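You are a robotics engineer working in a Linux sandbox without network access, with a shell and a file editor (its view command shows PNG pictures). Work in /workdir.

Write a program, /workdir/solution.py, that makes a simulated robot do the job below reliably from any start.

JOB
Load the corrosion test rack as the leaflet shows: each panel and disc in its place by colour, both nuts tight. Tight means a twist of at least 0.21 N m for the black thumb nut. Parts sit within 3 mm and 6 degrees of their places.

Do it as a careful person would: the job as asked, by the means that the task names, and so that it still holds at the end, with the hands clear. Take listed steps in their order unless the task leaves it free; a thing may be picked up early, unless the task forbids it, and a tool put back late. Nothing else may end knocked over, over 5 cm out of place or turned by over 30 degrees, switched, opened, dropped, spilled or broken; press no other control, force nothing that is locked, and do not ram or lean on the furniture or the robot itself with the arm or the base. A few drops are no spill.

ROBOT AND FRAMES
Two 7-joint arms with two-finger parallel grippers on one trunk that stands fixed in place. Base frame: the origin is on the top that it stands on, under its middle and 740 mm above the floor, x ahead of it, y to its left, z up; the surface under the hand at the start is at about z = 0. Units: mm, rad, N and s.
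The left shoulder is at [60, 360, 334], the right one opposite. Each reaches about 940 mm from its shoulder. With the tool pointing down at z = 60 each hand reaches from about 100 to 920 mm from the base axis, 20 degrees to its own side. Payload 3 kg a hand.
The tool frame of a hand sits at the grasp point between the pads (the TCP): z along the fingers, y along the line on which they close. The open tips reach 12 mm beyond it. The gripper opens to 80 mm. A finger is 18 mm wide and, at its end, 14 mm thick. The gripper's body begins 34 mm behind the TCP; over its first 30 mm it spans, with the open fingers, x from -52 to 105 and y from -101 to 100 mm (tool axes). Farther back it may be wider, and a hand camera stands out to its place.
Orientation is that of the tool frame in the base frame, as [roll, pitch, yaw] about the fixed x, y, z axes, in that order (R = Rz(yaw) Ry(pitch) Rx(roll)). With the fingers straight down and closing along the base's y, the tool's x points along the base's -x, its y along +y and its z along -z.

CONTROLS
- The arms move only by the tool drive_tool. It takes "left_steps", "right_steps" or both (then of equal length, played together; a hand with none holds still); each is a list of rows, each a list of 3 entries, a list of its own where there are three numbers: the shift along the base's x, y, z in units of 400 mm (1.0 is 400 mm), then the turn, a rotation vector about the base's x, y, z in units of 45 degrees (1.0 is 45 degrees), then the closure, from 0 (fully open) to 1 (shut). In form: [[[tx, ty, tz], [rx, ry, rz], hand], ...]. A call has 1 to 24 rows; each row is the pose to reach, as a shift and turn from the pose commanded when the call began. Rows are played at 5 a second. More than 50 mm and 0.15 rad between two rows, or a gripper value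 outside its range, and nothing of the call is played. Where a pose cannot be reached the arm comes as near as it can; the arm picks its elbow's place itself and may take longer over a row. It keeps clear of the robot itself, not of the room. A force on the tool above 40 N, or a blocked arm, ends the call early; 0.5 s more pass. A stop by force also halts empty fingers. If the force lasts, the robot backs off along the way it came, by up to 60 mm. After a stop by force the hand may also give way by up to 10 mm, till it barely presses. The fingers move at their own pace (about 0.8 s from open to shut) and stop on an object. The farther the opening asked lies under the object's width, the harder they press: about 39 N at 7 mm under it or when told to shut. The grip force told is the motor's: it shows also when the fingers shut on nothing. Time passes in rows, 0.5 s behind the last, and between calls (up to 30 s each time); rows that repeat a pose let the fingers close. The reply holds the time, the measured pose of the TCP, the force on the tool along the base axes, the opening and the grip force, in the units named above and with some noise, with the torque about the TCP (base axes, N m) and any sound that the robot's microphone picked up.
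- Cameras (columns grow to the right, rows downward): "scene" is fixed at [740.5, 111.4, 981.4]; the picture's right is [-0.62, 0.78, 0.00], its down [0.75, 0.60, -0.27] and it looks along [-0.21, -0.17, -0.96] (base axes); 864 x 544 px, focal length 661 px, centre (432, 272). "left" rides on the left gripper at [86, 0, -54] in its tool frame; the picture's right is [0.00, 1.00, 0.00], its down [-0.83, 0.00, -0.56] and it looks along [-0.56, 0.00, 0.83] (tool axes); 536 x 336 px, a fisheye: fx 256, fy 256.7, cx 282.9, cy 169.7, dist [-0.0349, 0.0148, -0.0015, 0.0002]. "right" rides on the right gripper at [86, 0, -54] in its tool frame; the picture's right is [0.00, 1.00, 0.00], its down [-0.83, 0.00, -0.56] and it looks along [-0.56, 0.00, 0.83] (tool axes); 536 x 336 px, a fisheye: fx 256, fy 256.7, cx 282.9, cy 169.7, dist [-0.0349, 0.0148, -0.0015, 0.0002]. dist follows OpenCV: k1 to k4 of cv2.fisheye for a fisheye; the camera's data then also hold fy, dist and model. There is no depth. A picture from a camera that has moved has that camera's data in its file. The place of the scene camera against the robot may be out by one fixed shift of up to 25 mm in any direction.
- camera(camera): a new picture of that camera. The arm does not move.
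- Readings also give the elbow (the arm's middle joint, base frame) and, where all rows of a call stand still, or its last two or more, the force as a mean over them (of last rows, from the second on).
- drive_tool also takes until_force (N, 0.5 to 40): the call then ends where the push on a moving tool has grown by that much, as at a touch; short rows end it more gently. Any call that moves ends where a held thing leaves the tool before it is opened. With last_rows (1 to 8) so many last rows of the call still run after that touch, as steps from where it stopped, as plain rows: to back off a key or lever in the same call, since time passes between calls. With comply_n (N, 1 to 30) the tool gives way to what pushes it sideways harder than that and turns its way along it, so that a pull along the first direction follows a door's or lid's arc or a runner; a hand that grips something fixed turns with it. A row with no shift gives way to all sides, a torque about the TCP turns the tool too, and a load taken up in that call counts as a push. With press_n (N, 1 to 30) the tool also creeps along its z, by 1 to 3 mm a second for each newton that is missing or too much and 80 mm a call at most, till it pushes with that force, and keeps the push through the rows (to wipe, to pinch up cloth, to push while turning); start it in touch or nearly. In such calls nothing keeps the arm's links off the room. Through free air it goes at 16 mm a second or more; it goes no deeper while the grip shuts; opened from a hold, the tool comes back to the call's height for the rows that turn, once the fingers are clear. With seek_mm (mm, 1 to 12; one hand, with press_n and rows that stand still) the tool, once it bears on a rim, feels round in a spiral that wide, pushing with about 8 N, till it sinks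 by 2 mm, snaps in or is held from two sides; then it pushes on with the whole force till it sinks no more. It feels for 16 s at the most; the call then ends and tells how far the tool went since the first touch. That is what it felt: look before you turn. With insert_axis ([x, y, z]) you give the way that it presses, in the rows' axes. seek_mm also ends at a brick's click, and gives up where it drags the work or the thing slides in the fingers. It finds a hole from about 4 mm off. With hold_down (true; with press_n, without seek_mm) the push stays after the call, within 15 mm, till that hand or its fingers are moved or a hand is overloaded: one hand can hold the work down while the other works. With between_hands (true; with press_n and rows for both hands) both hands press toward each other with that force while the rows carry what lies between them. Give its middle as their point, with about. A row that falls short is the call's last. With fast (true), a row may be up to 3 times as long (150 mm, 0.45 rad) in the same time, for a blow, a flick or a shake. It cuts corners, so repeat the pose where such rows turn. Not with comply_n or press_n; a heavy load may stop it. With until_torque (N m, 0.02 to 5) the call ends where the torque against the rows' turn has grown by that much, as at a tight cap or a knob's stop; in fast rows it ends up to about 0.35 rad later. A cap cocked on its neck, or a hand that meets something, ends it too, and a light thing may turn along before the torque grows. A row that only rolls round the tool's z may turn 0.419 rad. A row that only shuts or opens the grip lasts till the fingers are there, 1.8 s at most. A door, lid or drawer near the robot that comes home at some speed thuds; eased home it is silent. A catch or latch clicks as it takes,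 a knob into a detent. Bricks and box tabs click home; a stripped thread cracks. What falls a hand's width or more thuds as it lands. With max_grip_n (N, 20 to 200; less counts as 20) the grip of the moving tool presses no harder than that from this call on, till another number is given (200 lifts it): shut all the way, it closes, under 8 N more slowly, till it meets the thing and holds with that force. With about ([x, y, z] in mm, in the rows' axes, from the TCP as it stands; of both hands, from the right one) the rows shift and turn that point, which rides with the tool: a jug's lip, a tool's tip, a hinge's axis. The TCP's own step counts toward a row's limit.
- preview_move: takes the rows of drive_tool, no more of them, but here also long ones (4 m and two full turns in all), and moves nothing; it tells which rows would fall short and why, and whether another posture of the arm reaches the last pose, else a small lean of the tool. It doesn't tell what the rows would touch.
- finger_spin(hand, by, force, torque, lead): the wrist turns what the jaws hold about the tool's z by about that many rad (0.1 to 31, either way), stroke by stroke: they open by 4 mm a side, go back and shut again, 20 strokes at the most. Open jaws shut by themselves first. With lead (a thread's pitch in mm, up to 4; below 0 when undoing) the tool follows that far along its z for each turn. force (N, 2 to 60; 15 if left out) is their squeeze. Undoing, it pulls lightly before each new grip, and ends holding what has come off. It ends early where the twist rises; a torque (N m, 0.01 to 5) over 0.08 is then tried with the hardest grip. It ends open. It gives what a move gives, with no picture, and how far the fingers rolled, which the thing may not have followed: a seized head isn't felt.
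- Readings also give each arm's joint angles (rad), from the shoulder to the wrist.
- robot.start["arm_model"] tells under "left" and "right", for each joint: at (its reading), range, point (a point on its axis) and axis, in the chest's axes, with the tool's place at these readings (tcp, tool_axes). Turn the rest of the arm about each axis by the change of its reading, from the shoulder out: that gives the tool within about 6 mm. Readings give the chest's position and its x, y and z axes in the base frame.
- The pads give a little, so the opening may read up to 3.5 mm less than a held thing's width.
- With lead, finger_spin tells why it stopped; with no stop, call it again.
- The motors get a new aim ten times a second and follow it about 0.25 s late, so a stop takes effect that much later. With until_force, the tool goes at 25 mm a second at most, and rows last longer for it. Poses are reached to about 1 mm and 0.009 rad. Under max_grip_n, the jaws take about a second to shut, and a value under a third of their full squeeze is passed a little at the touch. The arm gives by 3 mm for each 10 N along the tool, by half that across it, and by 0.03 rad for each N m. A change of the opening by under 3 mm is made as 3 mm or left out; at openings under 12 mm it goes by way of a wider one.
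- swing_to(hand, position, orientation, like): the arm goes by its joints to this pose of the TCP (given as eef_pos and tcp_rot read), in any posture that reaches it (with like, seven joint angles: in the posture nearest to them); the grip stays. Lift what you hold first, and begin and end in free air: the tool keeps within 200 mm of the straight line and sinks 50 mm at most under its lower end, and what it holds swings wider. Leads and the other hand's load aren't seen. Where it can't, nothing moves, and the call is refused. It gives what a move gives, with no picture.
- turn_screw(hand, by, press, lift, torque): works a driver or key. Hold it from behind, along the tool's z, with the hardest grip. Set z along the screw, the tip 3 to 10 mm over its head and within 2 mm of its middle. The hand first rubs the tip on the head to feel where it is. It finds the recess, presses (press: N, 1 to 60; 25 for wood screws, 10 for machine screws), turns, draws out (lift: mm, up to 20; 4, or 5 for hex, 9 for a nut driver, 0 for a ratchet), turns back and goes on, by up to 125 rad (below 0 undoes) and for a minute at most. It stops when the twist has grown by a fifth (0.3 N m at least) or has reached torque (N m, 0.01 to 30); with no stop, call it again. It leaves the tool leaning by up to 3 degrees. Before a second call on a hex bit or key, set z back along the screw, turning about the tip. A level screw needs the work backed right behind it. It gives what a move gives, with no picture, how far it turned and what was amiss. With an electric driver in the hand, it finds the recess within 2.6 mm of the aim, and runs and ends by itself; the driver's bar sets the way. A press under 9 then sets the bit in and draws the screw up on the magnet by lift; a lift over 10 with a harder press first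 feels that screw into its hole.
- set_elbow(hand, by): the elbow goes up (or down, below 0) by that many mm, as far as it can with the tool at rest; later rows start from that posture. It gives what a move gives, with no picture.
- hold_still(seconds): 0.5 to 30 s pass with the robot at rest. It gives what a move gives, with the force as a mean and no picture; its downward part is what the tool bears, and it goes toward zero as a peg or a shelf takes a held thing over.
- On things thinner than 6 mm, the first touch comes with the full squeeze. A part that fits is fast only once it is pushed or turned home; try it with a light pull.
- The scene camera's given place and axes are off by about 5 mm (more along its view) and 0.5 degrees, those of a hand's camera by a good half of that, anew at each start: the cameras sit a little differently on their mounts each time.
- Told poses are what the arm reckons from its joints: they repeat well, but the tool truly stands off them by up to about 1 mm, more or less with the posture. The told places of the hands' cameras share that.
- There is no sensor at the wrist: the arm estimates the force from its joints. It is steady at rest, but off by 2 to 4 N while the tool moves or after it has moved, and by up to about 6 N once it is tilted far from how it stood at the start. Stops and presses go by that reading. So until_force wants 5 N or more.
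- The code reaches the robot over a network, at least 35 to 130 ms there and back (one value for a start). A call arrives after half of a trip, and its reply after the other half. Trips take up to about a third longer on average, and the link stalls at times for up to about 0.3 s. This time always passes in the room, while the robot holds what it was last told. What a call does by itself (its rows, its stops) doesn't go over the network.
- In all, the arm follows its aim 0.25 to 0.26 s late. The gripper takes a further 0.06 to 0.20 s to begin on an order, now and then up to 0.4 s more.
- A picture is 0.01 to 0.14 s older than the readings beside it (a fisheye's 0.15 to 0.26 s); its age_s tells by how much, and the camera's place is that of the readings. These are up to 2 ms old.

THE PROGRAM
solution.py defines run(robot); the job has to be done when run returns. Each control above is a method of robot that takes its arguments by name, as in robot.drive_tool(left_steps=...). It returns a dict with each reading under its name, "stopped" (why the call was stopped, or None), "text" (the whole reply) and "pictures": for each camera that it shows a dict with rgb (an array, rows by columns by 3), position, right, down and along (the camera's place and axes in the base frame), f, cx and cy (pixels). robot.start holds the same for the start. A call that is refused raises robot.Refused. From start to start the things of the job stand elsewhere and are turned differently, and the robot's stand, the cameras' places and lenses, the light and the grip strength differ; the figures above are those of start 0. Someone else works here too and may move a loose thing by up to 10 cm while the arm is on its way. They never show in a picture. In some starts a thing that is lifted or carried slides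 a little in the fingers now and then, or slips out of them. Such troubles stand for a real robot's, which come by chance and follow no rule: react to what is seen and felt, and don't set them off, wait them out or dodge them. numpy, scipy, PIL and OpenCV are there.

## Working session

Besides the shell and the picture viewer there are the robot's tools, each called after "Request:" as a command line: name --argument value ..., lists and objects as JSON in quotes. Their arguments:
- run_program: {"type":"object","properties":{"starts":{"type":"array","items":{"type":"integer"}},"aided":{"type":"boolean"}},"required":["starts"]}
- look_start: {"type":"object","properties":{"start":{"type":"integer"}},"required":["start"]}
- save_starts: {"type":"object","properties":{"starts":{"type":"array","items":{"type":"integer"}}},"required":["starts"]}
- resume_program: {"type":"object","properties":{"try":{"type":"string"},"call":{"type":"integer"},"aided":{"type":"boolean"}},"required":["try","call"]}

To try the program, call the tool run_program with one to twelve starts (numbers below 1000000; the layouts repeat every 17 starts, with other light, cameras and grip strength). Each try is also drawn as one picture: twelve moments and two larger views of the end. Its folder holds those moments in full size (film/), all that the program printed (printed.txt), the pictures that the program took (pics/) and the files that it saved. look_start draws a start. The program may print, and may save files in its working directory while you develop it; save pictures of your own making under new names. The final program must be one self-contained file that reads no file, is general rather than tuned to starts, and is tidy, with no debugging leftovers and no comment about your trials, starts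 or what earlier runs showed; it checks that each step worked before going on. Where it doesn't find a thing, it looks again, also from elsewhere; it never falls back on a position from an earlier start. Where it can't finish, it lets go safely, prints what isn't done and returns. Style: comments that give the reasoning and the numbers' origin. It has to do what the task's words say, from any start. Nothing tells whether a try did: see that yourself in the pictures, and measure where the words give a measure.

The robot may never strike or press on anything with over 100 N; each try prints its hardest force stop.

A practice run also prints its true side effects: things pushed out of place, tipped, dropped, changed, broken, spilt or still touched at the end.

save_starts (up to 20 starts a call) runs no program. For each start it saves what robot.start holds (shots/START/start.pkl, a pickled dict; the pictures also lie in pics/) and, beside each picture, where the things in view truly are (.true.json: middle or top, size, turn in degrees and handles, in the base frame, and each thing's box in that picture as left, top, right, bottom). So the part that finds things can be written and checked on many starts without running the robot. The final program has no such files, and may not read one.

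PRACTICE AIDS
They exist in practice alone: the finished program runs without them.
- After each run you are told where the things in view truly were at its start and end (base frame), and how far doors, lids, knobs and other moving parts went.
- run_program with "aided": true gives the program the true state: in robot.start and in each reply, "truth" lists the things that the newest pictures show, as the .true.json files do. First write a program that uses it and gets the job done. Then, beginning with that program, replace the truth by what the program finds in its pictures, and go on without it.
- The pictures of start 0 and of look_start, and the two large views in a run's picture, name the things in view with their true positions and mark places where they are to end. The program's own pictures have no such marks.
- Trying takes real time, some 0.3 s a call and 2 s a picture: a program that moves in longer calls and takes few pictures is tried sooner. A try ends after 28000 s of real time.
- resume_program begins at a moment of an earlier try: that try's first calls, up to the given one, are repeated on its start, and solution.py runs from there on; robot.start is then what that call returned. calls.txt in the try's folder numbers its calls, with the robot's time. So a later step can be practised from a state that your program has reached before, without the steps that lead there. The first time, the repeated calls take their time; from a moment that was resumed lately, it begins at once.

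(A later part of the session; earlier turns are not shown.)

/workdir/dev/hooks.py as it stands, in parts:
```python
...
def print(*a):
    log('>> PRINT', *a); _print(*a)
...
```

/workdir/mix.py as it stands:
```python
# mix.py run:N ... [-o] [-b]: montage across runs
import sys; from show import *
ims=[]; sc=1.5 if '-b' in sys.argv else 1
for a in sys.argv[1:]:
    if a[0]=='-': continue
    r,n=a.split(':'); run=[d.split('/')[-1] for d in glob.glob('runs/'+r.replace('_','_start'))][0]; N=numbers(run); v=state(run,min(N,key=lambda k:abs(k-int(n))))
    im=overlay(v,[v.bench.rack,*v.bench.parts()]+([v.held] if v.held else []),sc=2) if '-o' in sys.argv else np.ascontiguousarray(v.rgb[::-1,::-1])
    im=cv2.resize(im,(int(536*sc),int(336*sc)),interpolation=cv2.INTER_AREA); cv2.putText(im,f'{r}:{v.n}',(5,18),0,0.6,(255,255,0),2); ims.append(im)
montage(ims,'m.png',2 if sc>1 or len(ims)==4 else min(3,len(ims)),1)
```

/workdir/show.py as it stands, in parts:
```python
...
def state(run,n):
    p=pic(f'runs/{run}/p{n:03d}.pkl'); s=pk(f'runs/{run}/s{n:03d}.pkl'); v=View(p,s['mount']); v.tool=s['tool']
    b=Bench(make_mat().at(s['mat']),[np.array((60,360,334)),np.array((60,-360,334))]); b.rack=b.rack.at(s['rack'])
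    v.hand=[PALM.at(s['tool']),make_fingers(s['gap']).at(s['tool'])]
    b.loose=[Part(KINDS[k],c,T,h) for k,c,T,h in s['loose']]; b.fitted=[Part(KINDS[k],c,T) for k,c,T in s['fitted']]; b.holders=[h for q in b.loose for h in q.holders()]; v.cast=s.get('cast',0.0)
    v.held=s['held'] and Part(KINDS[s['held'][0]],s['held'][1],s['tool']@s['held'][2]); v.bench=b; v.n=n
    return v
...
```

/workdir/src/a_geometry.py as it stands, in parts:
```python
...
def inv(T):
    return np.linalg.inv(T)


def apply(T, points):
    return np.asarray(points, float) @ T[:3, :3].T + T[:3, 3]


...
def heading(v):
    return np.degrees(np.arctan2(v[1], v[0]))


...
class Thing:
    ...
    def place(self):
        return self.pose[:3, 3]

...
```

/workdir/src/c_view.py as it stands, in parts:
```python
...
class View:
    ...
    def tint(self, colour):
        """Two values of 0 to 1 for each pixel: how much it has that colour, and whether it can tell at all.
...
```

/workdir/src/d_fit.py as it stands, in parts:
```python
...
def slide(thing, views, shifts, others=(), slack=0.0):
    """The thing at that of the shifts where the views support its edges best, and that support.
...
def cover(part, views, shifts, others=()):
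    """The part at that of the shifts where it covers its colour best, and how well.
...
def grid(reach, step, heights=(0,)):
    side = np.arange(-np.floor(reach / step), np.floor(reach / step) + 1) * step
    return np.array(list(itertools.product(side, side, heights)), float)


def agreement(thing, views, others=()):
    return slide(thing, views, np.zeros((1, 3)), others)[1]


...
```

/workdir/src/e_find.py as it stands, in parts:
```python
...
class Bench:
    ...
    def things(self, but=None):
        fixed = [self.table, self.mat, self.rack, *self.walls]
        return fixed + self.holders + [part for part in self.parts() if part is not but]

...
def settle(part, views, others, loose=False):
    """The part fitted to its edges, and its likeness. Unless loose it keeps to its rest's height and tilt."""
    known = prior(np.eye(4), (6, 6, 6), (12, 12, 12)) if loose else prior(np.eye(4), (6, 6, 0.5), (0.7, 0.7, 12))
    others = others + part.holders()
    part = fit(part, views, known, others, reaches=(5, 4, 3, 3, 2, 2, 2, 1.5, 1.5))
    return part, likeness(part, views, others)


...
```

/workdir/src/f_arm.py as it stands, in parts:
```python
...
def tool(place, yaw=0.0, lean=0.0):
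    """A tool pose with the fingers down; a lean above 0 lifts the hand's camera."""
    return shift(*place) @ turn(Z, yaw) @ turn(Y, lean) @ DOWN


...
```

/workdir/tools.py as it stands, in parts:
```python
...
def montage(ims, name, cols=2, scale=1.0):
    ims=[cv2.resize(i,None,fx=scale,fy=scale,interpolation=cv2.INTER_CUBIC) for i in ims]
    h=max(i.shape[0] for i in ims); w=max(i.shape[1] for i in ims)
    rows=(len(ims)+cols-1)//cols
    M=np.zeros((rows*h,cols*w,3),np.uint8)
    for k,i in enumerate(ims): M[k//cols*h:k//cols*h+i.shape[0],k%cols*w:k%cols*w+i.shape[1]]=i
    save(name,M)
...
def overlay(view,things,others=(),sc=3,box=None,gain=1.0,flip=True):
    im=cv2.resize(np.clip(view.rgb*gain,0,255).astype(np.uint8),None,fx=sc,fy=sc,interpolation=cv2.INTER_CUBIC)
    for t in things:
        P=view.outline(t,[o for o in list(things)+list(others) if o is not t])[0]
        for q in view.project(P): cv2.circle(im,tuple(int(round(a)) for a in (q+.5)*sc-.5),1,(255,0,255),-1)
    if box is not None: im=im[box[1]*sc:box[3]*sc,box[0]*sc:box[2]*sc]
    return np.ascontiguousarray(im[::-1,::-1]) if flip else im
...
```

View /workdir/v/m.png

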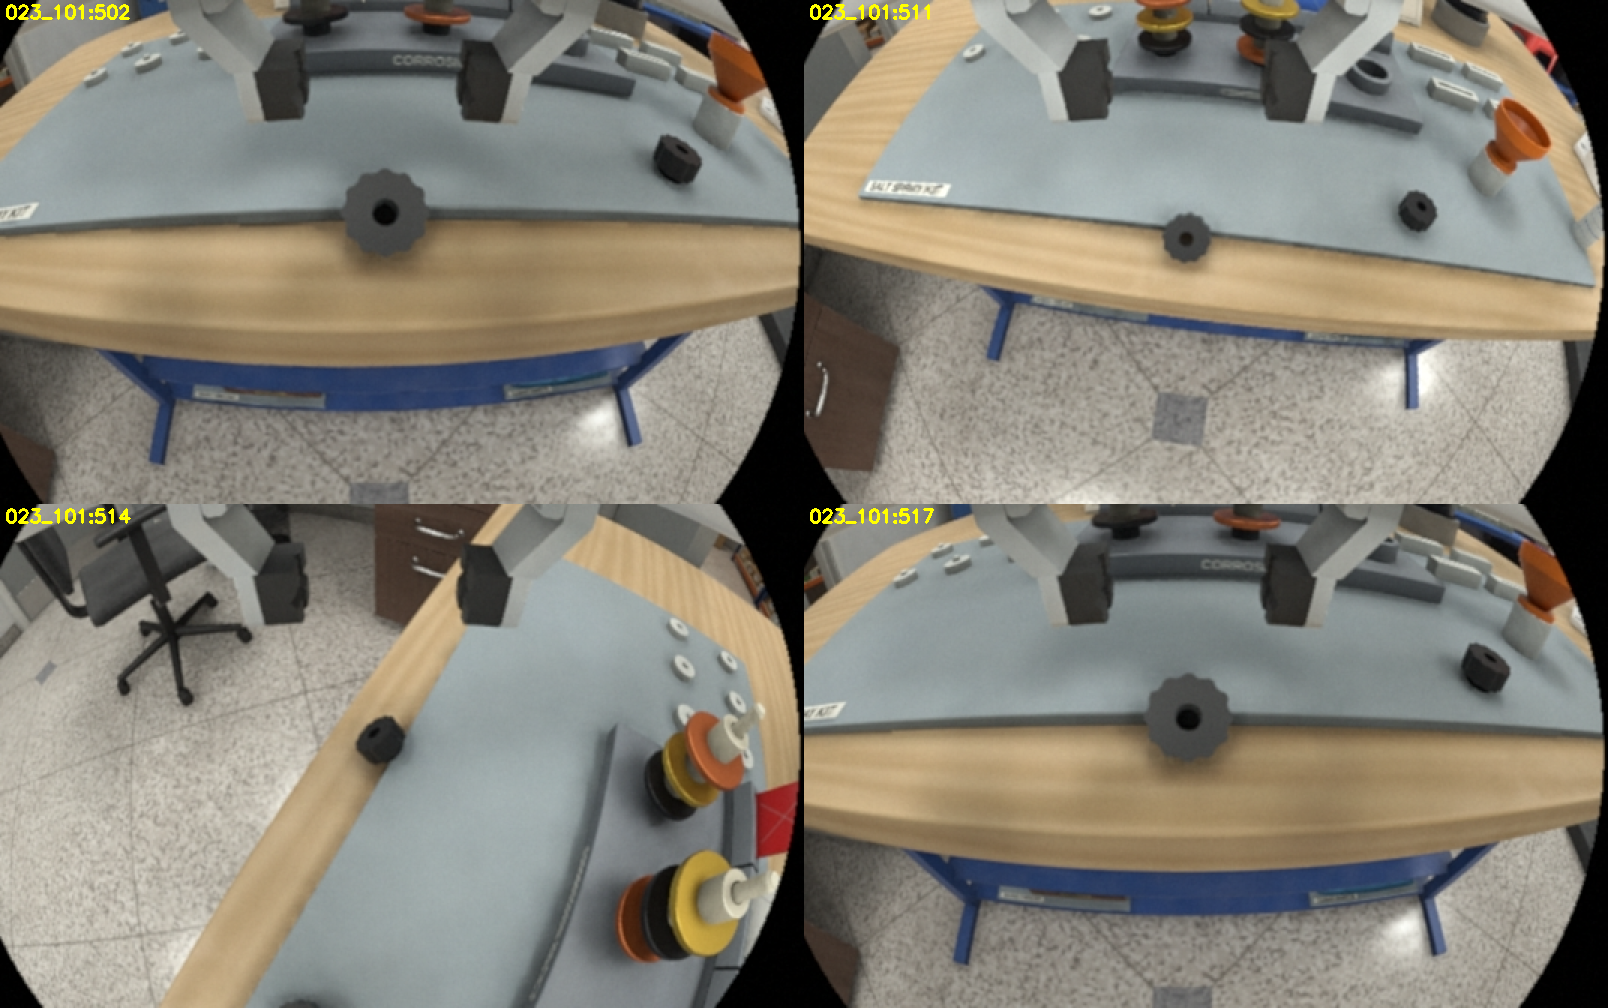

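```bash
cd /workdir && cat > t13.py <<'E'
from show import *
for run,n in (('023_start101',502),('023_start101',517)):
    v=state(run,n); b=v.bench
    part=min(b.loose,key=lambda p:np.linalg.norm(p.place-v.tool[:3,3])); b.loose.remove(part)
    others=b.things()
    s,a=slide(part,[v],grid(7,1),others)
    seen,like=settle(s,[v],others)
    print(part.place.round(1),s.place.round(1),a,seen.place.round(1),like,agreement(seen,[v],others),cover(seen,[v],np.zeros((1,3)),others)[1])
    t=v.tint('black')[...,0]
im=overlay(v,[seen],sc=2)
montage([im,cv2.resize(np.dstack([t*255]*3).astype(np.uint8)[::-1,::-1],None,fx=2,fy=2)],'m.png',1,1)
E
python3 t13.py
```

```text
[613.5  55.7   8.2] [616.5  58.7   8.2] 0.3644153718969556 [615.9  58.1   8.2] 0.3073000124990365 0.36318825618412887 0.43844708056115317
[613.4  55.9   8.1] [616.4  57.9   8.1] 0.35206215736897456 [615.6  57.6   8. ] 0.2770418953730213 0.35417636570508615 0.4128858074100938
```

View /workdir/v/m.png

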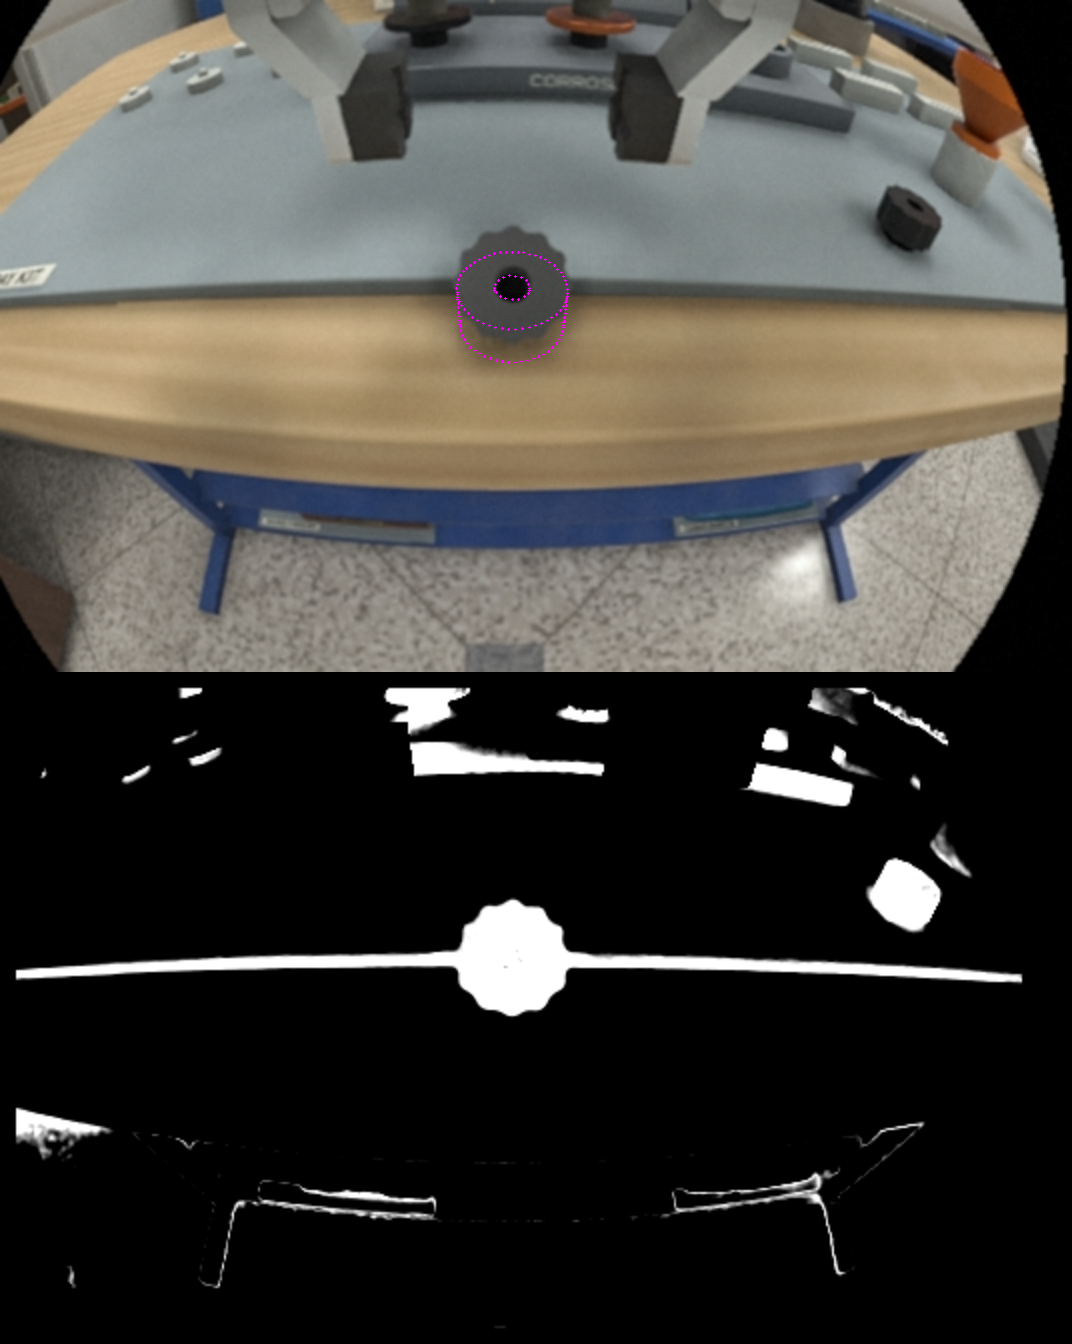

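```bash
cd /workdir && grep -n ">>" runs/023_start92/log.txt | tail -22 | cut -c1-220;  tail -75 runs/023_start92/log.txt | grep -v preview | sed 's/ q\[[^]]*\]//' | cut -c1-170 | grep -B6 -A1 "raised" | head -60
```

```text
274:>> find white spacer 2s 0.69 [734, -301, 8] t0
279:>> find white spacer 0s 0.69 [734, -300, 8] t0
280:>> inspect white spacer [733.6 -301.3 7.7] z[-0.00 0.00 1.00] h8.8 -> white spacer [734.1 -300.5 8.0] z[0.00 -0.00 1.00] h-6.1
283:>> recognise white spacer [734.1 -300.5 8.0] z[0.00 -0.00 1.00] h53.9 -> [734.6 -299.8 7.9] z[-0.00 0.01 1.00] h59.2 0.49
288:>> PICKED 0s white spacer [734.1 -300.5 8.0] z[0.00 -0.00 1.00] h-6.1 right stage None held [0.0 -0.0 6.3] z[-0.00 0.00 -1.00] h180.0
291:>> sight [-1.4 0.1 6.5] z[-0.03 0.00 -1.00] h180.0 agree 0.63 0.63 0.49 True rack [392.8 -17.9 0.0] z[0.00 0.00 1.00] h44.8 
295:>> LOWER white spacer on stud 1 True
300:>> SEATED white spacer on stud 1 1 [-0.45 -0.02  0.66] [ 0.23  0.92 -0.  ] 0.77 0.78 True
303:>> recognise white spacer [745.6 -74.1 7.9] z[-0.00 0.00 1.00] h45.0 -> [746.8 -72.2 7.9] z[0.00 0.00 1.00] h36.3 0.62
307:>> pick raised the fingers met something above the white spacer
308:>> PRINT Trying again: the fingers met something above the white spacer.
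313:>> find white spacer 2s 0.71 [746, -73, 8] t0; 0.30 [763, -120, 18] t90
318:>> find white spacer 0s 0.69 [746, -73, 8] t0
319:>> inspect white spacer [746.2 -73.0 7.8] z[0.00 0.00 1.00] h-7.9 -> white spacer [746.2 -72.7 8.1] z[0.00 0.00 1.00] h-4.6
322:>> recognise white spacer [746.2 -72.7 8.1] z[0.00 0.00 1.00] h-139.6 -> [746.0 -72.8 8.1] z[0.00 0.00 1.00] h-139.6 0.73
326:>> pick raised the fingers met something above the white spacer
327:>> PRINT Trying again: the fingers met something above the white spacer.
333:>> find white spacer 2s 0.69 [746, -73, 8] t0
338:>> find white spacer 1s 0.69 [746, -73, 8] t0
339:>> inspect white spacer [746.0 -73.1 7.8] z[0.00 0.00 1.00] h-2.3 -> white spacer [746.1 -73.0 8.0] z[0.00 -0.00 1.00] h-6.2
340:>> pick raised the white spacer lies where no hand can take it
341:>> PRINT Stopped: the white spacer lies where no hand can take it. Not done: white spacer on stud 2, brass disc on stud 1, steel disc on stud 2, white spacer on stud 1, white spacer on stud 2, copper disc on stud 1, 
#291 t587 drive r n17  p[747.2, -73.6, 61.8] F[1.7, -1.0, 2.1] T-0.08 gap27.1/0  
#292 camera right
>> recognise white spacer [745.6 -74.1 7.9] z[-0.00 0.00 1.00] h45.0 -> [746.8 -72.2 7.9] z[0.00 0.00 1.00] h36.3 0.62
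#293 t588 drive r n3  p[747.7, -71.6, 38.6] F[1.2, -1.5, 2.7] T-0.11 gap27.1/0  
#294 t590 drive r n5 until_force=9 p[748.4, -71.1, 19.5] F[-0.9, -0.5, 1.8] T0.17 gap27.1/0 stopped in row 5: TOUCH 
#295 t591 drive r n3  p[747.4, -71.1, 61.3] F[3.1, -0.6, 1.6] T-0.14 gap27.1/0  
>> pick raised the fingers met something above the white spacer
>> PRINT Trying again: the fingers met something above the white spacer.
--
#309 t617 drive r n20  p[746.4, -72.2, 59.4] F[3.2, -0.6, 2.1] T0.04 gap27.1/0  
#310 camera right
>> recognise white spacer [746.2 -72.7 8.1] z[0.00 0.00 1.00] h-139.6 -> [746.0 -72.8 8.1] z[0.00 0.00 1.00] h-139.6 0.73
#311 t618 drive r n2  p[746.2, -73.1, 36.7] F[1.6, 0.0, 0.6] T0.07 gap27.1/0  
#312 t620 drive r n5 until_force=9 p[745.9, -72.9, 20.9] F[0.9, -0.7, 2.6] T0.01 gap27.1/0 stopped in row 5: TOUCH 
#313 t621 drive r n2  p[746.0, -72.5, 59.7] F[1.2, -1.8, 2.9] T-0.14 gap27.1/0  
>> pick raised the fingers met something above the white spacer
>> PRINT Trying again: the fingers met something above the white spacer.
--
#322 t642 drive r n21  p[714.4, -80.2, 149.5] F[2.1, -1.1, 1.6] T0.0 gap27.1/0  
#323 camera right
#325 t647 drive r n21  p[764.2, -100.2, 149.8] F[0.0, -0.2, 3.9] T-0.03 gap27.1/0  
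#326 camera right
>> find white spacer 1s 0.69 [746, -73, 8] t0
>> inspect white spacer [746.0 -73.1 7.8] z[0.00 0.00 1.00] h-2.3 -> white spacer [746.1 -73.0 8.0] z[0.00 -0.00 1.00] h-6.2
>> pick raised the white spacer lies where no hand can take it
>> PRINT Stopped: the white spacer lies where no hand can take it. Not done: white spacer on stud 2, brass disc on stud 1, steel disc on stud 2, white spacer on stud 1, w
```

```bash
cd /workdir && cat > t13.py <<'E'
from show import *
ims=[]
for run,n in (('023_start92',292),('023_start92',310),('023_start92',323),('023_start92',326)):
    v=state(run,n); b=v.bench
    part=min(b.loose,key=lambda p:np.linalg.norm(p.place-v.tool[:3,3])) if n<320 else part
    print(apply(inv(b.mat.pose),part.place).round(1), apply(inv(b.mat.pose),v.tool[:3,3]).round(1), heading((inv(b.mat.pose)@v.tool)[:3,1]))
    ims.append(cv2.resize(overlay(v,[part,b.mat],sc=2),None,fx=.75,fy=.75,interpolation=cv2.INTER_AREA))
montage(ims,'m.png',2,1)
E
python3 t13.py
```

```text
[ 171.2 -288.7    7.9] [ 172.8 -289.8   61.8] 90.02303667719521
[ 172.5 -288.1    8.1] [ 173.4 -287.8   59.7] -94.57657364626934
[ 172.5 -288.1    8.1] [ 144.6 -271.1  149.7] 57.76663942336013
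[ 172.5 -288.1    8.1] [ 166. -321.  150.] 168.06111550708874
```

View /workdir/v/m.png

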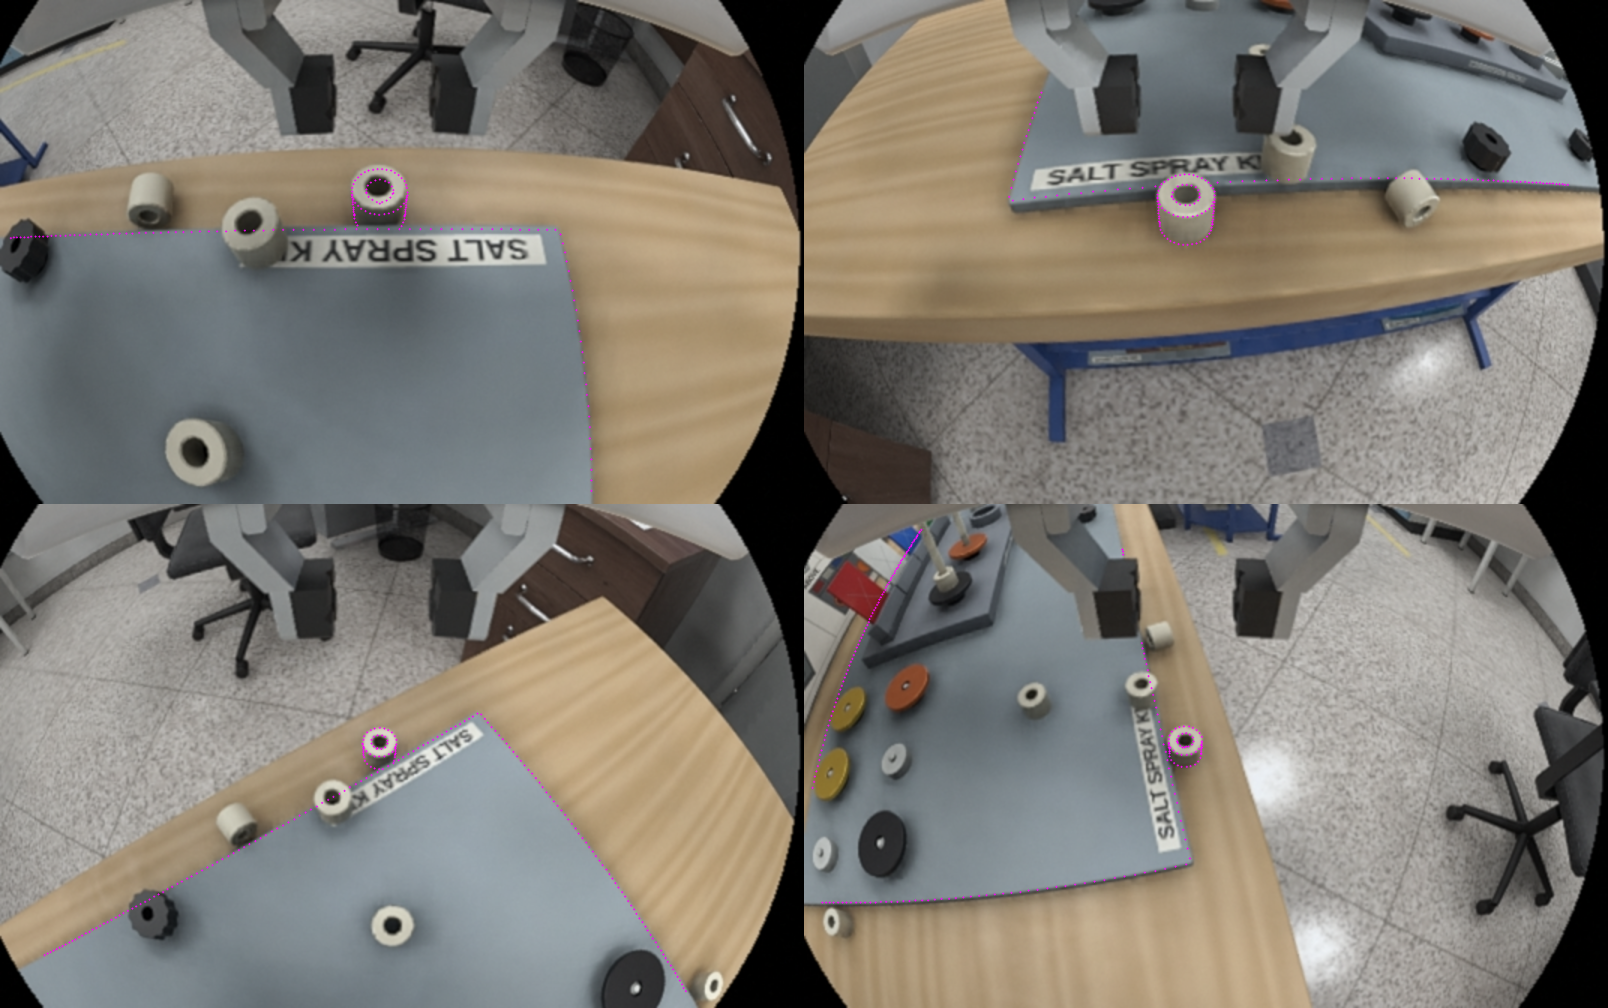

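```bash
cd /workdir && n=$(grep -n "SEATED tube" runs/023_start90/log.txt | head -1 | cut -d: -f1); tail -n +$n runs/023_start90/log.txt | grep -v preview | sed 's/ q\[[^]]*\]//' | cut -c1-200 | head -64
```

```text
>> SEATED tube in the socket 1 [-0.4  -0.68  0.55] [-0.57 -0.07  0.  ] 0.73 0.73 True
#586 t1366 drive l n21  p[379.7, 600.4, 329.1] F[-0.8, -0.6, -2.4] T-0.02 gap37.2/0  
#588 t1372 drive r n23  p[352.0, 214.9, 149.6] F[0.1, 0.1, -0.9] T-0.15 gap71.3/0  
#589 t1374 drive r n4  p[349.1, 281.7, 124.1] F[0.2, 1.0, -0.8] T-0.01 gap71.3/0  
#590 t1375 set_e r n0 by=300 p[349.2, 281.7, 123.8] F[0.6, 0.4, -0.6] T0.05 gap71.3/0  
#591 camera right
>> recognise orange funnel [349.5 282.3 45.0] z[-0.00 -0.01 1.00] h105.8 -> [350.3 281.2 45.1] z[-0.01 0.00 1.00] h96.5 0.68
#592 t1376 drive r n3  p[350.1, 281.1, 100.8] F[0.8, 0.1, -0.6] T-0.04 gap71.3/0  
#593 t1378 drive r n5 until_force=9 p[350.0, 281.5, 79.6] F[1.5, 0.2, -0.4] T0.12 gap71.3/0  
#594 t1380 drive r n1 max_grip_n=20 p[349.9, 281.5, 79.4] F[1.8, 0.1, -0.4] T0.12 gap55.5/19  
#595 t1381 drive r n4  p[349.7, 280.6, 109.0] F[0.1, 0.0, -0.6] T-0.23 gap44.0/0 stopped in row 4: the held thing left the tool 
#596 t1383 drive r n1  p[349.8, 280.6, 109.0] F[0.0, -0.2, -0.7] T-0.21 gap29.8/0  
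>> pick raised the orange funnel slipped out of the fingers
>> PRINT Trying again: the orange funnel slipped out of the fingers.
#597 t1388 drive r n23  p[371.8, -320.0, 301.7] F[-0.1, 1.0, -1.3] T-0.06 gap29.8/0  
#598 t1390 drive r n8  p[380.3, -520.4, 329.8] F[0.5, 0.9, -1.7] T-0.02 gap29.8/0  
#600 t1396 drive l n23  p[402.3, 346.0, 242.9] F[-0.4, -1.0, -0.6] T-0.08 gap37.2/0  
#601 camera left
#603 t1402 drive l n24  p[316.7, 282.3, 254.9] F[-1.1, -1.2, -0.1] T-0.08 gap37.2/0  
#604 t1403 set_e l n0 by=300 p[316.7, 282.2, 254.8] F[-0.3, 0.0, -1.1] T-0.08 gap37.2/0  
#605 camera left
>> find orange funnel 14s 0.74 [350, 282, 45] t1
#607 t1422 drive l n24  p[386.8, 328.7, 150.6] F[-0.5, -1.1, -1.2] T0.2 gap37.2/0  
#608 camera left
#610 t1428 drive l n24  p[360.6, 280.4, 151.1] F[-0.6, -0.5, 0.9] T-0.1 gap37.2/0  
#611 camera left
>> find orange funnel 5s 0.69 [351, 282, 45] t1
>> inspect orange funnel [350.1 281.9 45.0] z[-0.01 -0.01 1.00] h-5.8 -> orange funnel [350.5 281.9 44.9] z[-0.00 -0.01 1.00] h15.5
#612 t1437 drive l n15  p[379.3, 600.2, 329.7] F[0.1, -1.3, -2.0] T-0.14 gap37.2/0  
#614 t1442 drive r n23  p[352.2, 215.7, 149.6] F[-0.2, -0.9, -0.8] T-0.06 gap70.4/0  
#615 t1444 drive r n4  p[349.9, 281.6, 123.8] F[1.8, 0.1, -0.3] T-0.11 gap70.4/0  
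#616 camera right
>> recognise orange funnel [350.5 281.9 44.9] z[-0.00 -0.01 1.00] h105.5 -> [351.6 280.4 45.0] z[-0.01 0.00 1.00] h94.7 0.68
#617 t1446 drive r n3  p[350.8, 280.2, 100.7] F[0.2, -1.1, 0.1] T-0.04 gap70.4/0  
#618 t1447 drive r n5 until_force=9 p[351.8, 280.7, 79.4] F[1.2, 0.5, 0.7] T-0.14 gap70.4/0  
#619 t1449 drive r n1 max_grip_n=20 p[351.9, 280.7, 79.5] F[1.2, 0.2, 0.9] T-0.14 gap55.5/20  
#620 t1450 drive r n4  p[350.8, 279.8, 109.3] F[1.4, 0.2, -0.3] T-0.15 gap43.7/0 stopped in row 4: the held thing left the tool 
#621 t1452 drive r n1  p[350.9, 279.7, 109.2] F[1.3, 0.2, -0.3] T-0.17 gap29.8/0  {'heard': 'thud, thud'}
>> pick raised the orange funnel slipped out of the fingers
>> PRINT Trying again: the orange funnel slipped out of the fingers.
#622 t1457 drive r n23  p[372.3, -319.7, 301.5] F[-1.0, -0.5, -1.1] T-0.15 gap29.8/0  
#623 t1459 drive r n8  p[379.4, -520.5, 329.5] F[0.0, 0.4, 0.2] T-0.18 gap29.8/0  
#625 t1465 drive l n23  p[403.3, 344.7, 243.1] F[1.4, 1.4, -0.4] T0.05 gap37.2/0  
#626 camera left
#628 t1470 drive l n24  p[317.0, 281.5, 255.7] F[-0.7, 0.0, -0.6] T-0.05 gap37.2/0  
#629 camera left
>> find orange funnel 0s 
#630 t1474 drive l n13  p[379.7, 600.6, 329.8] F[2.0, -0.7, -0.1] T-0.15 gap37.2/0  
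#632 t1478 drive r n15  p[697.5, -319.1, 284.6] F[0.6, -1.0, -0.4] T-0.19 gap29.8/0  
#633 camera right
#635 t1481 drive r n9  p[571.0, -191.9, 284.3] F[-0.1, -0.3, 0.0] T-0.07 gap29.8/0  
#636 camera right
#638 t1484 drive r n9  p[444.3, -64.5, 284.6] F[0.0, 0.2, -0.5] T-0.16 gap29.8/0  
#639 camera right
#640 t1488 drive r n18  p[379.8, -520.1, 329.9] F[0.6, 1.1, -1.9] T-0.19 gap29.8/0  
#642 t1491 drive l n13  p[183.2, 380.4, 361.5] F[-1.3, -0.9, 2.1] T0.16 gap37.2/0  
#643 camera left
#645 t1494 drive l n9  p[262.4, 204.0, 289.4] F[-0.2, -1.3, -0.9] T0.01 gap37.2/0  
#646 t1495 set_e l n0 by=300 p[262.3, 204.0, 289.2] F[-0.2, -1.1, 0.9] T-0.01 gap37.2/0  
#647 camera left
#649 t1498 drive l n9  p[346.6, 35.2, 284.0] F[-1.3, -0.7, -1.0] T-0.02 gap37.2/0  
#650 camera left
>> find orange funnel 39s 
#651 t1534 drive l n24  p[380.3, 600.4, 330.0] F[0.4, 1.0, 0.6] T-0.07 gap37.2/0  
```

```bash
cd /workdir && n=$(grep -n "SEATED tube" runs/023_start97/log.txt | head -1 | cut -d: -f1); tail -n +$n runs/023_start97/log.txt | grep ">>" | cut -c1-220 | head -34; grep -B8 -A2 "above the black nut" runs/023_start97/log.txt | sed 's/ q\[[^]]*\]//' | cut -c1-200 | head -12
```

```text
>> SEATED tube in the socket 1 [ 0.42 -0.26  0.99] [ 0.11  0.22 -0.  ] 0.65 0.65 True
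>> recognise raised the orange funnel was no longer where it had been
>> pick raised the orange funnel was no longer where it had been
>> PRINT Trying again: the orange funnel was no longer where it had been.
>> find orange funnel 8s 0.45 [260, 375, 18] t71
>> find orange funnel 3s 0.46 [261, 376, 18] t70
>> inspect orange funnel [259.9 374.9 18.1] z[-0.76 0.56 0.33] h143.6 -> orange funnel [261.3 376.5 18.5] z[-0.77 0.54 0.34] h144.9
>> recognise orange funnel [261.3 376.5 18.5] z[-0.77 0.54 0.34] h144.9 -> [261.6 375.5 20.1] z[-0.78 0.55 0.30] h144.8 0.46
>> PICKED 1s orange funnel [261.3 376.5 18.5] z[-0.77 0.54 0.34] h144.9 right stage 94.88015462047645 held [31.9 0.0 -2.6] z[-0.99 -0.00 0.13] h-0.2
>> find orange funnel 2s 0.48 [281, 318, 25] t69
>> inspect orange funnel [279.7 322.2 26.1] z[-0.47 0.81 0.34] h120.0 -> orange funnel [281.2 317.9 25.0] z[-0.42 0.83 0.35] h116.9
>> SET DOWN orange funnel [281.2 317.9 25.0] z[-0.42 0.83 0.35] h116.9
>> recognise orange funnel [281.2 317.9 25.0] z[-0.42 0.83 0.35] h116.9 -> [279.6 319.5 25.4] z[-0.43 0.84 0.33] h117.1 0.46
>> PICKED 1s orange funnel [281.2 317.9 25.0] z[-0.42 0.83 0.35] h116.9 right stage 94.25385398152898 held [31.7 0.0 1.8] z[-1.00 -0.00 -0.00] h-152.9
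>> find orange funnel 2s 0.49 [281, 323, 25] t69
>> inspect orange funnel [279.7 322.2 26.1] z[-0.47 0.81 0.34] h120.0 -> orange funnel [281.0 322.8 25.4] z[-0.49 0.80 0.36] h121.5
>> SET DOWN orange funnel [281.0 322.8 25.4] z[-0.49 0.80 0.36] h121.5
>> recognise orange funnel [281.0 322.8 25.4] z[-0.49 0.80 0.36] h121.5 -> [280.6 324.0 24.4] z[-0.51 0.80 0.32] h122.5 0.48
>> PICKED 1s orange funnel [281.0 322.8 25.4] z[-0.49 0.80 0.36] h121.5 right stage 94.09716493252677 held [31.9 -0.0 5.7] z[-0.99 0.00 -0.13] h179.4
>> find orange funnel 2s 0.46 [282, 319, 25] t70
>> inspect orange funnel [279.7 322.2 26.1] z[-0.47 0.81 0.34] h120.1 -> orange funnel [281.7 319.2 25.0] z[-0.42 0.84 0.35] h116.4
>> SET DOWN orange funnel [281.7 319.2 25.0] z[-0.42 0.84 0.35] h116.4
>> recognise orange funnel [281.7 319.2 25.0] z[-0.42 0.84 0.35] h116.4 -> [280.2 321.4 25.5] z[-0.41 0.85 0.33] h116.0 0.45
>> PICKED 1s orange funnel [281.7 319.2 25.0] z[-0.42 0.84 0.35] h116.4 right stage 94.62307875635558 held [32.2 -0.1 2.1] z[-1.00 0.00 -0.00] h120.7
>> find orange funnel 2s 0.50 [279, 321, 25] t69
>> inspect orange funnel [279.7 322.2 26.1] z[-0.47 0.81 0.34] h120.1 -> orange funnel [279.5 321.2 25.4] z[-0.48 0.80 0.35] h121.0
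>> SET DOWN orange funnel [279.5 321.2 25.4] z[-0.48 0.80 0.35] h121.0
>> recognise orange funnel [279.5 321.2 25.4] z[-0.48 0.80 0.35] h121.0 -> [277.8 322.8 24.5] z[-0.47 0.81 0.34] h120.2 0.49
>> PICKED 1s orange funnel [279.5 321.2 25.4] z[-0.48 0.80 0.35] h121.0 right stage 94.2470102817639 held [32.0 -0.0 6.0] z[-0.99 0.00 -0.13] h-179.8
>> find orange funnel 2s 0.48 [281, 319, 25] t69
>> inspect orange funnel [279.7 322.2 26.1] z[-0.47 0.81 0.34] h120.0 -> orange funnel [281.2 319.2 25.5] z[-0.48 0.80 0.36] h121.0
>> SET DOWN orange funnel [281.2 319.2 25.5] z[-0.48 0.80 0.36] h121.0
>> recognise orange funnel [281.2 319.2 25.5] z[-0.48 0.80 0.36] h121.0 -> [279.8 320.9 24.3] z[-0.49 0.80 0.34] h121.2 0.49
>> PICKED 1s orange funnel [281.2 319.2 25.5] z[-0.48 0.80 0.36] h121.0 right stage 94.17714287451791 held [31.7 -0.2 6.2] z[-0.99 0.00 -0.13] h-179.1
#437 t815 drive r n23  p[381.8, -494.2, 323.0] F[2.2, 1.1, -1.5] T-0.12 gap27.4/0  
#438 t816 drive r n3  p[379.7, -519.7, 330.1] F[2.3, 1.0, -1.6] T-0.04 gap27.4/0  
#440 t822 drive l n23  p[616.0, 83.4, 60.2] F[1.5, 0.5, -1.4] T0.19 gap35.8/0  
#441 camera left
>> recognise black nut [615.7 83.3 8.1] z[-0.00 -0.00 1.00] h-89.7 -> [615.9 82.8 8.2] z[0.00 -0.00 1.00] h-87.9 0.67
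#442 t823 drive l n2  p[615.7, 82.5, 36.8] F[0.4, -1.2, -1.0] T0.25 gap35.8/0  
#443 t825 drive l n5 until_force=9 p[616.8, 82.5, 20.0] F[1.2, 0.1, -0.5] T0.02 gap36.0/0 stopped in row 5: the force on the tool passed its limit at 40 N (the readings are from after the stop) 
#444 t826 drive l n3  p[615.7, 82.6, 60.0] F[0.5, -0.7, -1.3] T0.15 gap35.8/0  
>> pick raised the fingers met something above the black nut
>> PRINT Trying again: the fingers met something above the black nut.
#446 t829 drive l n11  p[637.3, 112.8, 243.7] F[1.4, -0.5, -1.5] T0.2 gap35.8/0  
#447 camera left
```

```bash
cd /workdir && for d in 023_start90 023_start101 020_start0 015_start0; do echo == $d; grep -B4 "raised the .* slipped" runs/$d/log.txt | grep -v "^>> *pick\|^--\|preview" | sed 's/ q\[[^]]*\]//; s/ e\[[^]]*\]//; s/ T-*[0-9.]* / /' | cut -c1-170; done; grep -h -A2 "max_grip_n=20 " runs/0{20,22,23}_*/log.txt | grep -v "^--\|>>" | sed 's/ q\[[^]]*\]//; s/ e\[[^]]*\]//; s/ T-*[0-9.]* / /' | grep "gap[45]" | cut -c1-150
```

```text
== 023_start90
#439 t834 drive r n5 until_force=9 p[473.0, -205.0, 23.8] F[0.6, -0.3, 0.3] gap59.8/0  
#440 t836 drive r n1 max_grip_n=200.0 p[472.9, -205.0, 23.9] F[0.2, -0.3, 0.4] gap45.3/34  
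#441 t837 drive r n4  p[472.4, -204.8, 53.8] F[0.8, 0.0, -0.2] gap14.3/0 stopped in row 4: the held thing left the tool 
#442 t838 drive r n1  p[472.5, -205.0, 54.0] F[1.1, -0.2, 0.0] gap30.1/0  
#593 t1378 drive r n5 until_force=9 p[350.0, 281.5, 79.6] F[1.5, 0.2, -0.4] gap71.3/0  
#594 t1380 drive r n1 max_grip_n=20 p[349.9, 281.5, 79.4] F[1.8, 0.1, -0.4] gap55.5/19  
#595 t1381 drive r n4  p[349.7, 280.6, 109.0] F[0.1, 0.0, -0.6] gap44.0/0 stopped in row 4: the held thing left the tool 
#596 t1383 drive r n1  p[349.8, 280.6, 109.0] F[0.0, -0.2, -0.7] gap29.8/0  
#618 t1447 drive r n5 until_force=9 p[351.8, 280.7, 79.4] F[1.2, 0.5, 0.7] gap70.4/0  
#619 t1449 drive r n1 max_grip_n=20 p[351.9, 280.7, 79.5] F[1.2, 0.2, 0.9] gap55.5/20  
#620 t1450 drive r n4  p[350.8, 279.8, 109.3] F[1.4, 0.2, -0.3] gap43.7/0 stopped in row 4: the held thing left the tool 
#621 t1452 drive r n1  p[350.9, 279.7, 109.2] F[1.3, 0.2, -0.3] gap29.8/0  {'heard': 'thud, thud'}
== 023_start101
#243 t489 drive r n5 until_force=9 p[608.4, -233.1, 24.2] F[1.8, 0.4, -1.4] gap60.2/0  
#244 t491 drive r n1 max_grip_n=200.0 p[608.3, -233.1, 23.9] F[1.7, 0.5, -1.4] gap45.0/44  
#245 t492 drive r n4  p[608.2, -233.5, 54.0] F[1.0, 0.7, -0.5] gap6.5/0 stopped in row 4: the held thing left the tool 
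#246 t493 drive r n1  p[608.3, -233.5, 54.0] F[1.1, 0.6, -0.6] gap30.0/0  
#279 t539 drive r n5 until_force=9 p[602.1, -332.8, 24.1] F[-0.2, 1.0, 0.5] gap59.8/0  
#280 t540 drive r n1 max_grip_n=200.0 p[602.0, -333.3, 24.0] F[-0.1, 0.7, 0.4] gap45.0/44  
#281 t542 drive r n4  p[601.4, -333.6, 53.9] F[0.7, 1.6, 0.5] gap21.0/0 stopped in row 4: the held thing left the tool 
#282 t543 drive r n1  p[601.4, -333.6, 53.8] F[0.7, 1.4, 0.4] gap30.0/0  
== 020_start0
#188 t401 drive l n5 until_force=9 p[459.2, 300.2, 75.2] F[0.8, 0.1, 1.8] gap17.1/0  
#189 t402 drive l n1 max_grip_n=200.0 p[459.2, 300.2, 75.3] F[0.9, 0.1, 1.9] gap2.9/39  
#190 t403 drive l n4  p[458.8, 300.4, 104.8] F[2.3, 0.4, 1.2] gap0.0/30 stopped in row 4: the held thing left the tool 
#191 t404 drive l n1  p[458.9, 300.4, 104.8] F[2.3, 0.3, 1.2] gap29.9/0  
#242 t486 drive r n5 until_force=9 p[465.3, -245.7, 24.3] F[-1.6, 0.8, -3.9] gap60.0/0  
#243 t488 drive r n1 max_grip_n=200.0 p[465.2, -245.7, 24.3] F[-1.6, 0.7, -3.8] gap44.9/39  
#244 t489 drive r n4  p[465.0, -245.9, 54.4] F[0.1, -0.5, -3.9] gap19.4/0 stopped in row 4: the held thing left the tool 
#245 t490 drive r n1  p[465.1, -245.8, 54.4] F[0.2, -0.4, -3.8] gap30.2/0  
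== 015_start0
#590 t1342 drive l n1 max_grip_n=20 p[574.4, 209.8, 81.2] F[-1.7, 0.6, -0.4] gap55.1/18  
#591 t1344 drive l n4  p[574.4, 210.4, 111.4] F[1.0, 0.3, -2.0] gap55.1/17  
#612 t1394 drive l n1 max_grip_n=20 p[574.9, 210.3, 81.2] F[0.1, 0.4, 1.3] gap54.2/20  
#632 t1444 drive l n1 max_grip_n=20 p[574.8, 210.4, 81.4] F[-1.4, -0.6, 0.9] gap53.9/18  
#652 t1494 drive l n1 max_grip_n=20 p[574.7, 210.3, 81.4] F[-1.2, -1.3, 0.9] gap53.9/19  
#672 t1544 drive l n1 max_grip_n=20 p[574.0, 210.0, 81.5] F[0.7, -0.1, 0.1] gap54.5/19  
#673 t1545 drive l n4  p[573.3, 210.4, 111.6] F[1.8, 0.3, -1.3] gap54.5/19  
#533 t1243 drive l n1 max_grip_n=20 p[329.4, 201.9, 81.3] F[-0.1, -0.4, 2.1] gap54.8/19  
#534 t1244 drive l n4  p[329.6, 202.0, 110.9] F[0.5, 1.5, -1.0] gap54.8/20  
#515 t1226 drive r n1 max_grip_n=20 p[303.0, 331.6, 79.3] F[0.5, 1.0, 0.7] gap54.9/16  
#516 t1228 drive r n4  p[303.2, 331.1, 109.3] F[0.6, 0.3, -0.4] gap54.9/17  
#539 t1272 drive l n1 max_grip_n=20 p[621.4, 96.5, 79.3] F[-2.0, 1.0, 0.0] gap54.7/18  
#540 t1274 drive l n4  p[620.9, 96.6, 109.5] F[-1.4, 1.0, -1.0] gap54.7/18  
#594 t1380 drive r n1 max_grip_n=20 p[349.9, 281.5, 79.4] F[1.8, 0.1, -0.4] gap55.5/19  
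#595 t1381 drive r n4  p[349.7, 280.6, 109.0] F[0.1, 0.0, -0.6] gap44.0/0 stopped in row 4: the held thing left the tool 
#619 t1449 drive r n1 max_grip_n=20 p[351.9, 280.7, 79.5] F[1.2, 0.2, 0.9] gap55.5/20  
#620 t1450 drive r n4  p[350.8, 279.8, 109.3] F[1.4, 0.2, -0.3] gap43.7/0 stopped in row 4: the held thing left the tool 
#580 t1353 drive r n1 max_grip_n=20 p[237.2, 392.9, 31.2] F[1.1, -1.0, 0.4] gap54.2/19  
#581 t1355 drive r n4  p[237.9, 392.4, 61.2] F[0.3, -1.7, -2.8] gap54.2/19  
#631 t1391 drive r n1 max_grip_n=20 p[266.5, 345.8, 37.3] F[1.0, -0.8, -1.0] gap54.2/19  
#632 t1393 drive r n4  p[265.9, 345.9, 67.7] F[0.7, -0.2, -2.3] gap54.2/19  
#679 t1431 drive r n1 max_grip_n=20 p[264.7, 349.7, 36.2] F[1.8, -0.6, -0.7] gap54.2/19  
#680 t1432 drive r n4  p[264.1, 349.3, 66.6] F[2.3, -1.4, -2.2] gap54.2/19  
#731 t1470 drive r n1 max_grip_n=20 p[267.6, 348.4, 38.0] F[2.0, -0.7, -1.1] gap54.6/18  
#732 t1472 drive r n4  p[267.3, 347.5, 67.9] F[1.8, -0.5, -1.8] gap54.6/18  
#779 t1510 drive r n1 max_grip_n=20 p[262.6, 348.6, 37.3] F[2.0, -1.2, -0.4] gap54.2/18  
#780 t1511 drive r n4  p[263.1, 347.9, 67.3] F[1.6, -2.1, -2.7] gap54.2/18  
#831 t1548 drive r n1 max_grip_n=20 p[264.0, 346.0, 37.2] F[1.3, -0.4, 0.0] gap54.4/19  
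#832 t1549 drive r n4  p[264.5, 345.9, 67.0] F[2.6, -0.1, -3.4] gap54.4/19  
#883 t1586 drive r n1 max_grip_n=20 p[264.9, 348.5, 37.2] F[1.9, -0.1, -2.1] gap54.2/19  
#884 t1588 drive r n4  p[265.4, 348.0, 67.2] F[1.2, -1.6, -3.0] gap54.2/19  
#935 t1625 drive r n1 max_grip_n=20 p[265.2, 347.4, 37.5] F[2.3, -1.7, 1.9] gap54.2/19  
#936 t1626 drive r n4  p[265.6, 347.2, 67.3] F[1.9, -1.4, -2.1] gap54.2/19  
#987 t1664 drive r n1 max_grip_n=20 p[266.1, 346.9, 37.0] F[2.0, 0.6, -1.0] gap54.2/19  
#988 t1665 drive r n4  p[265.7, 345.7, 66.8] F[1.3, -1.6, -2.3] gap54.2/19  
#1039 t1702 drive r n1 max_grip_n=20 p[264.2, 346.3, 37.4] F[1.5, -0.9, -0.3] gap54.2/19  
#1040 t1704 drive r n4  p[265.4, 346.5, 66.7] F[1.9, -0.5, -3.2] gap54.2/19  
#1091 t1742 drive r n1 max_grip_n=20 p[266.0, 347.8, 36.8] F[-0.1, 0.0, -1.4] gap54.2/19  
#1092 t1743 drive r n4  p[266.2, 347.3, 66.8] F[0.5, 0.7, -1.1] gap54.2/19  
```

```bash
cd /workdir && python3 mix.py 023_90:591 023_90:605 023_90:616 023_90:626 -b
```

```text
(no output)
```

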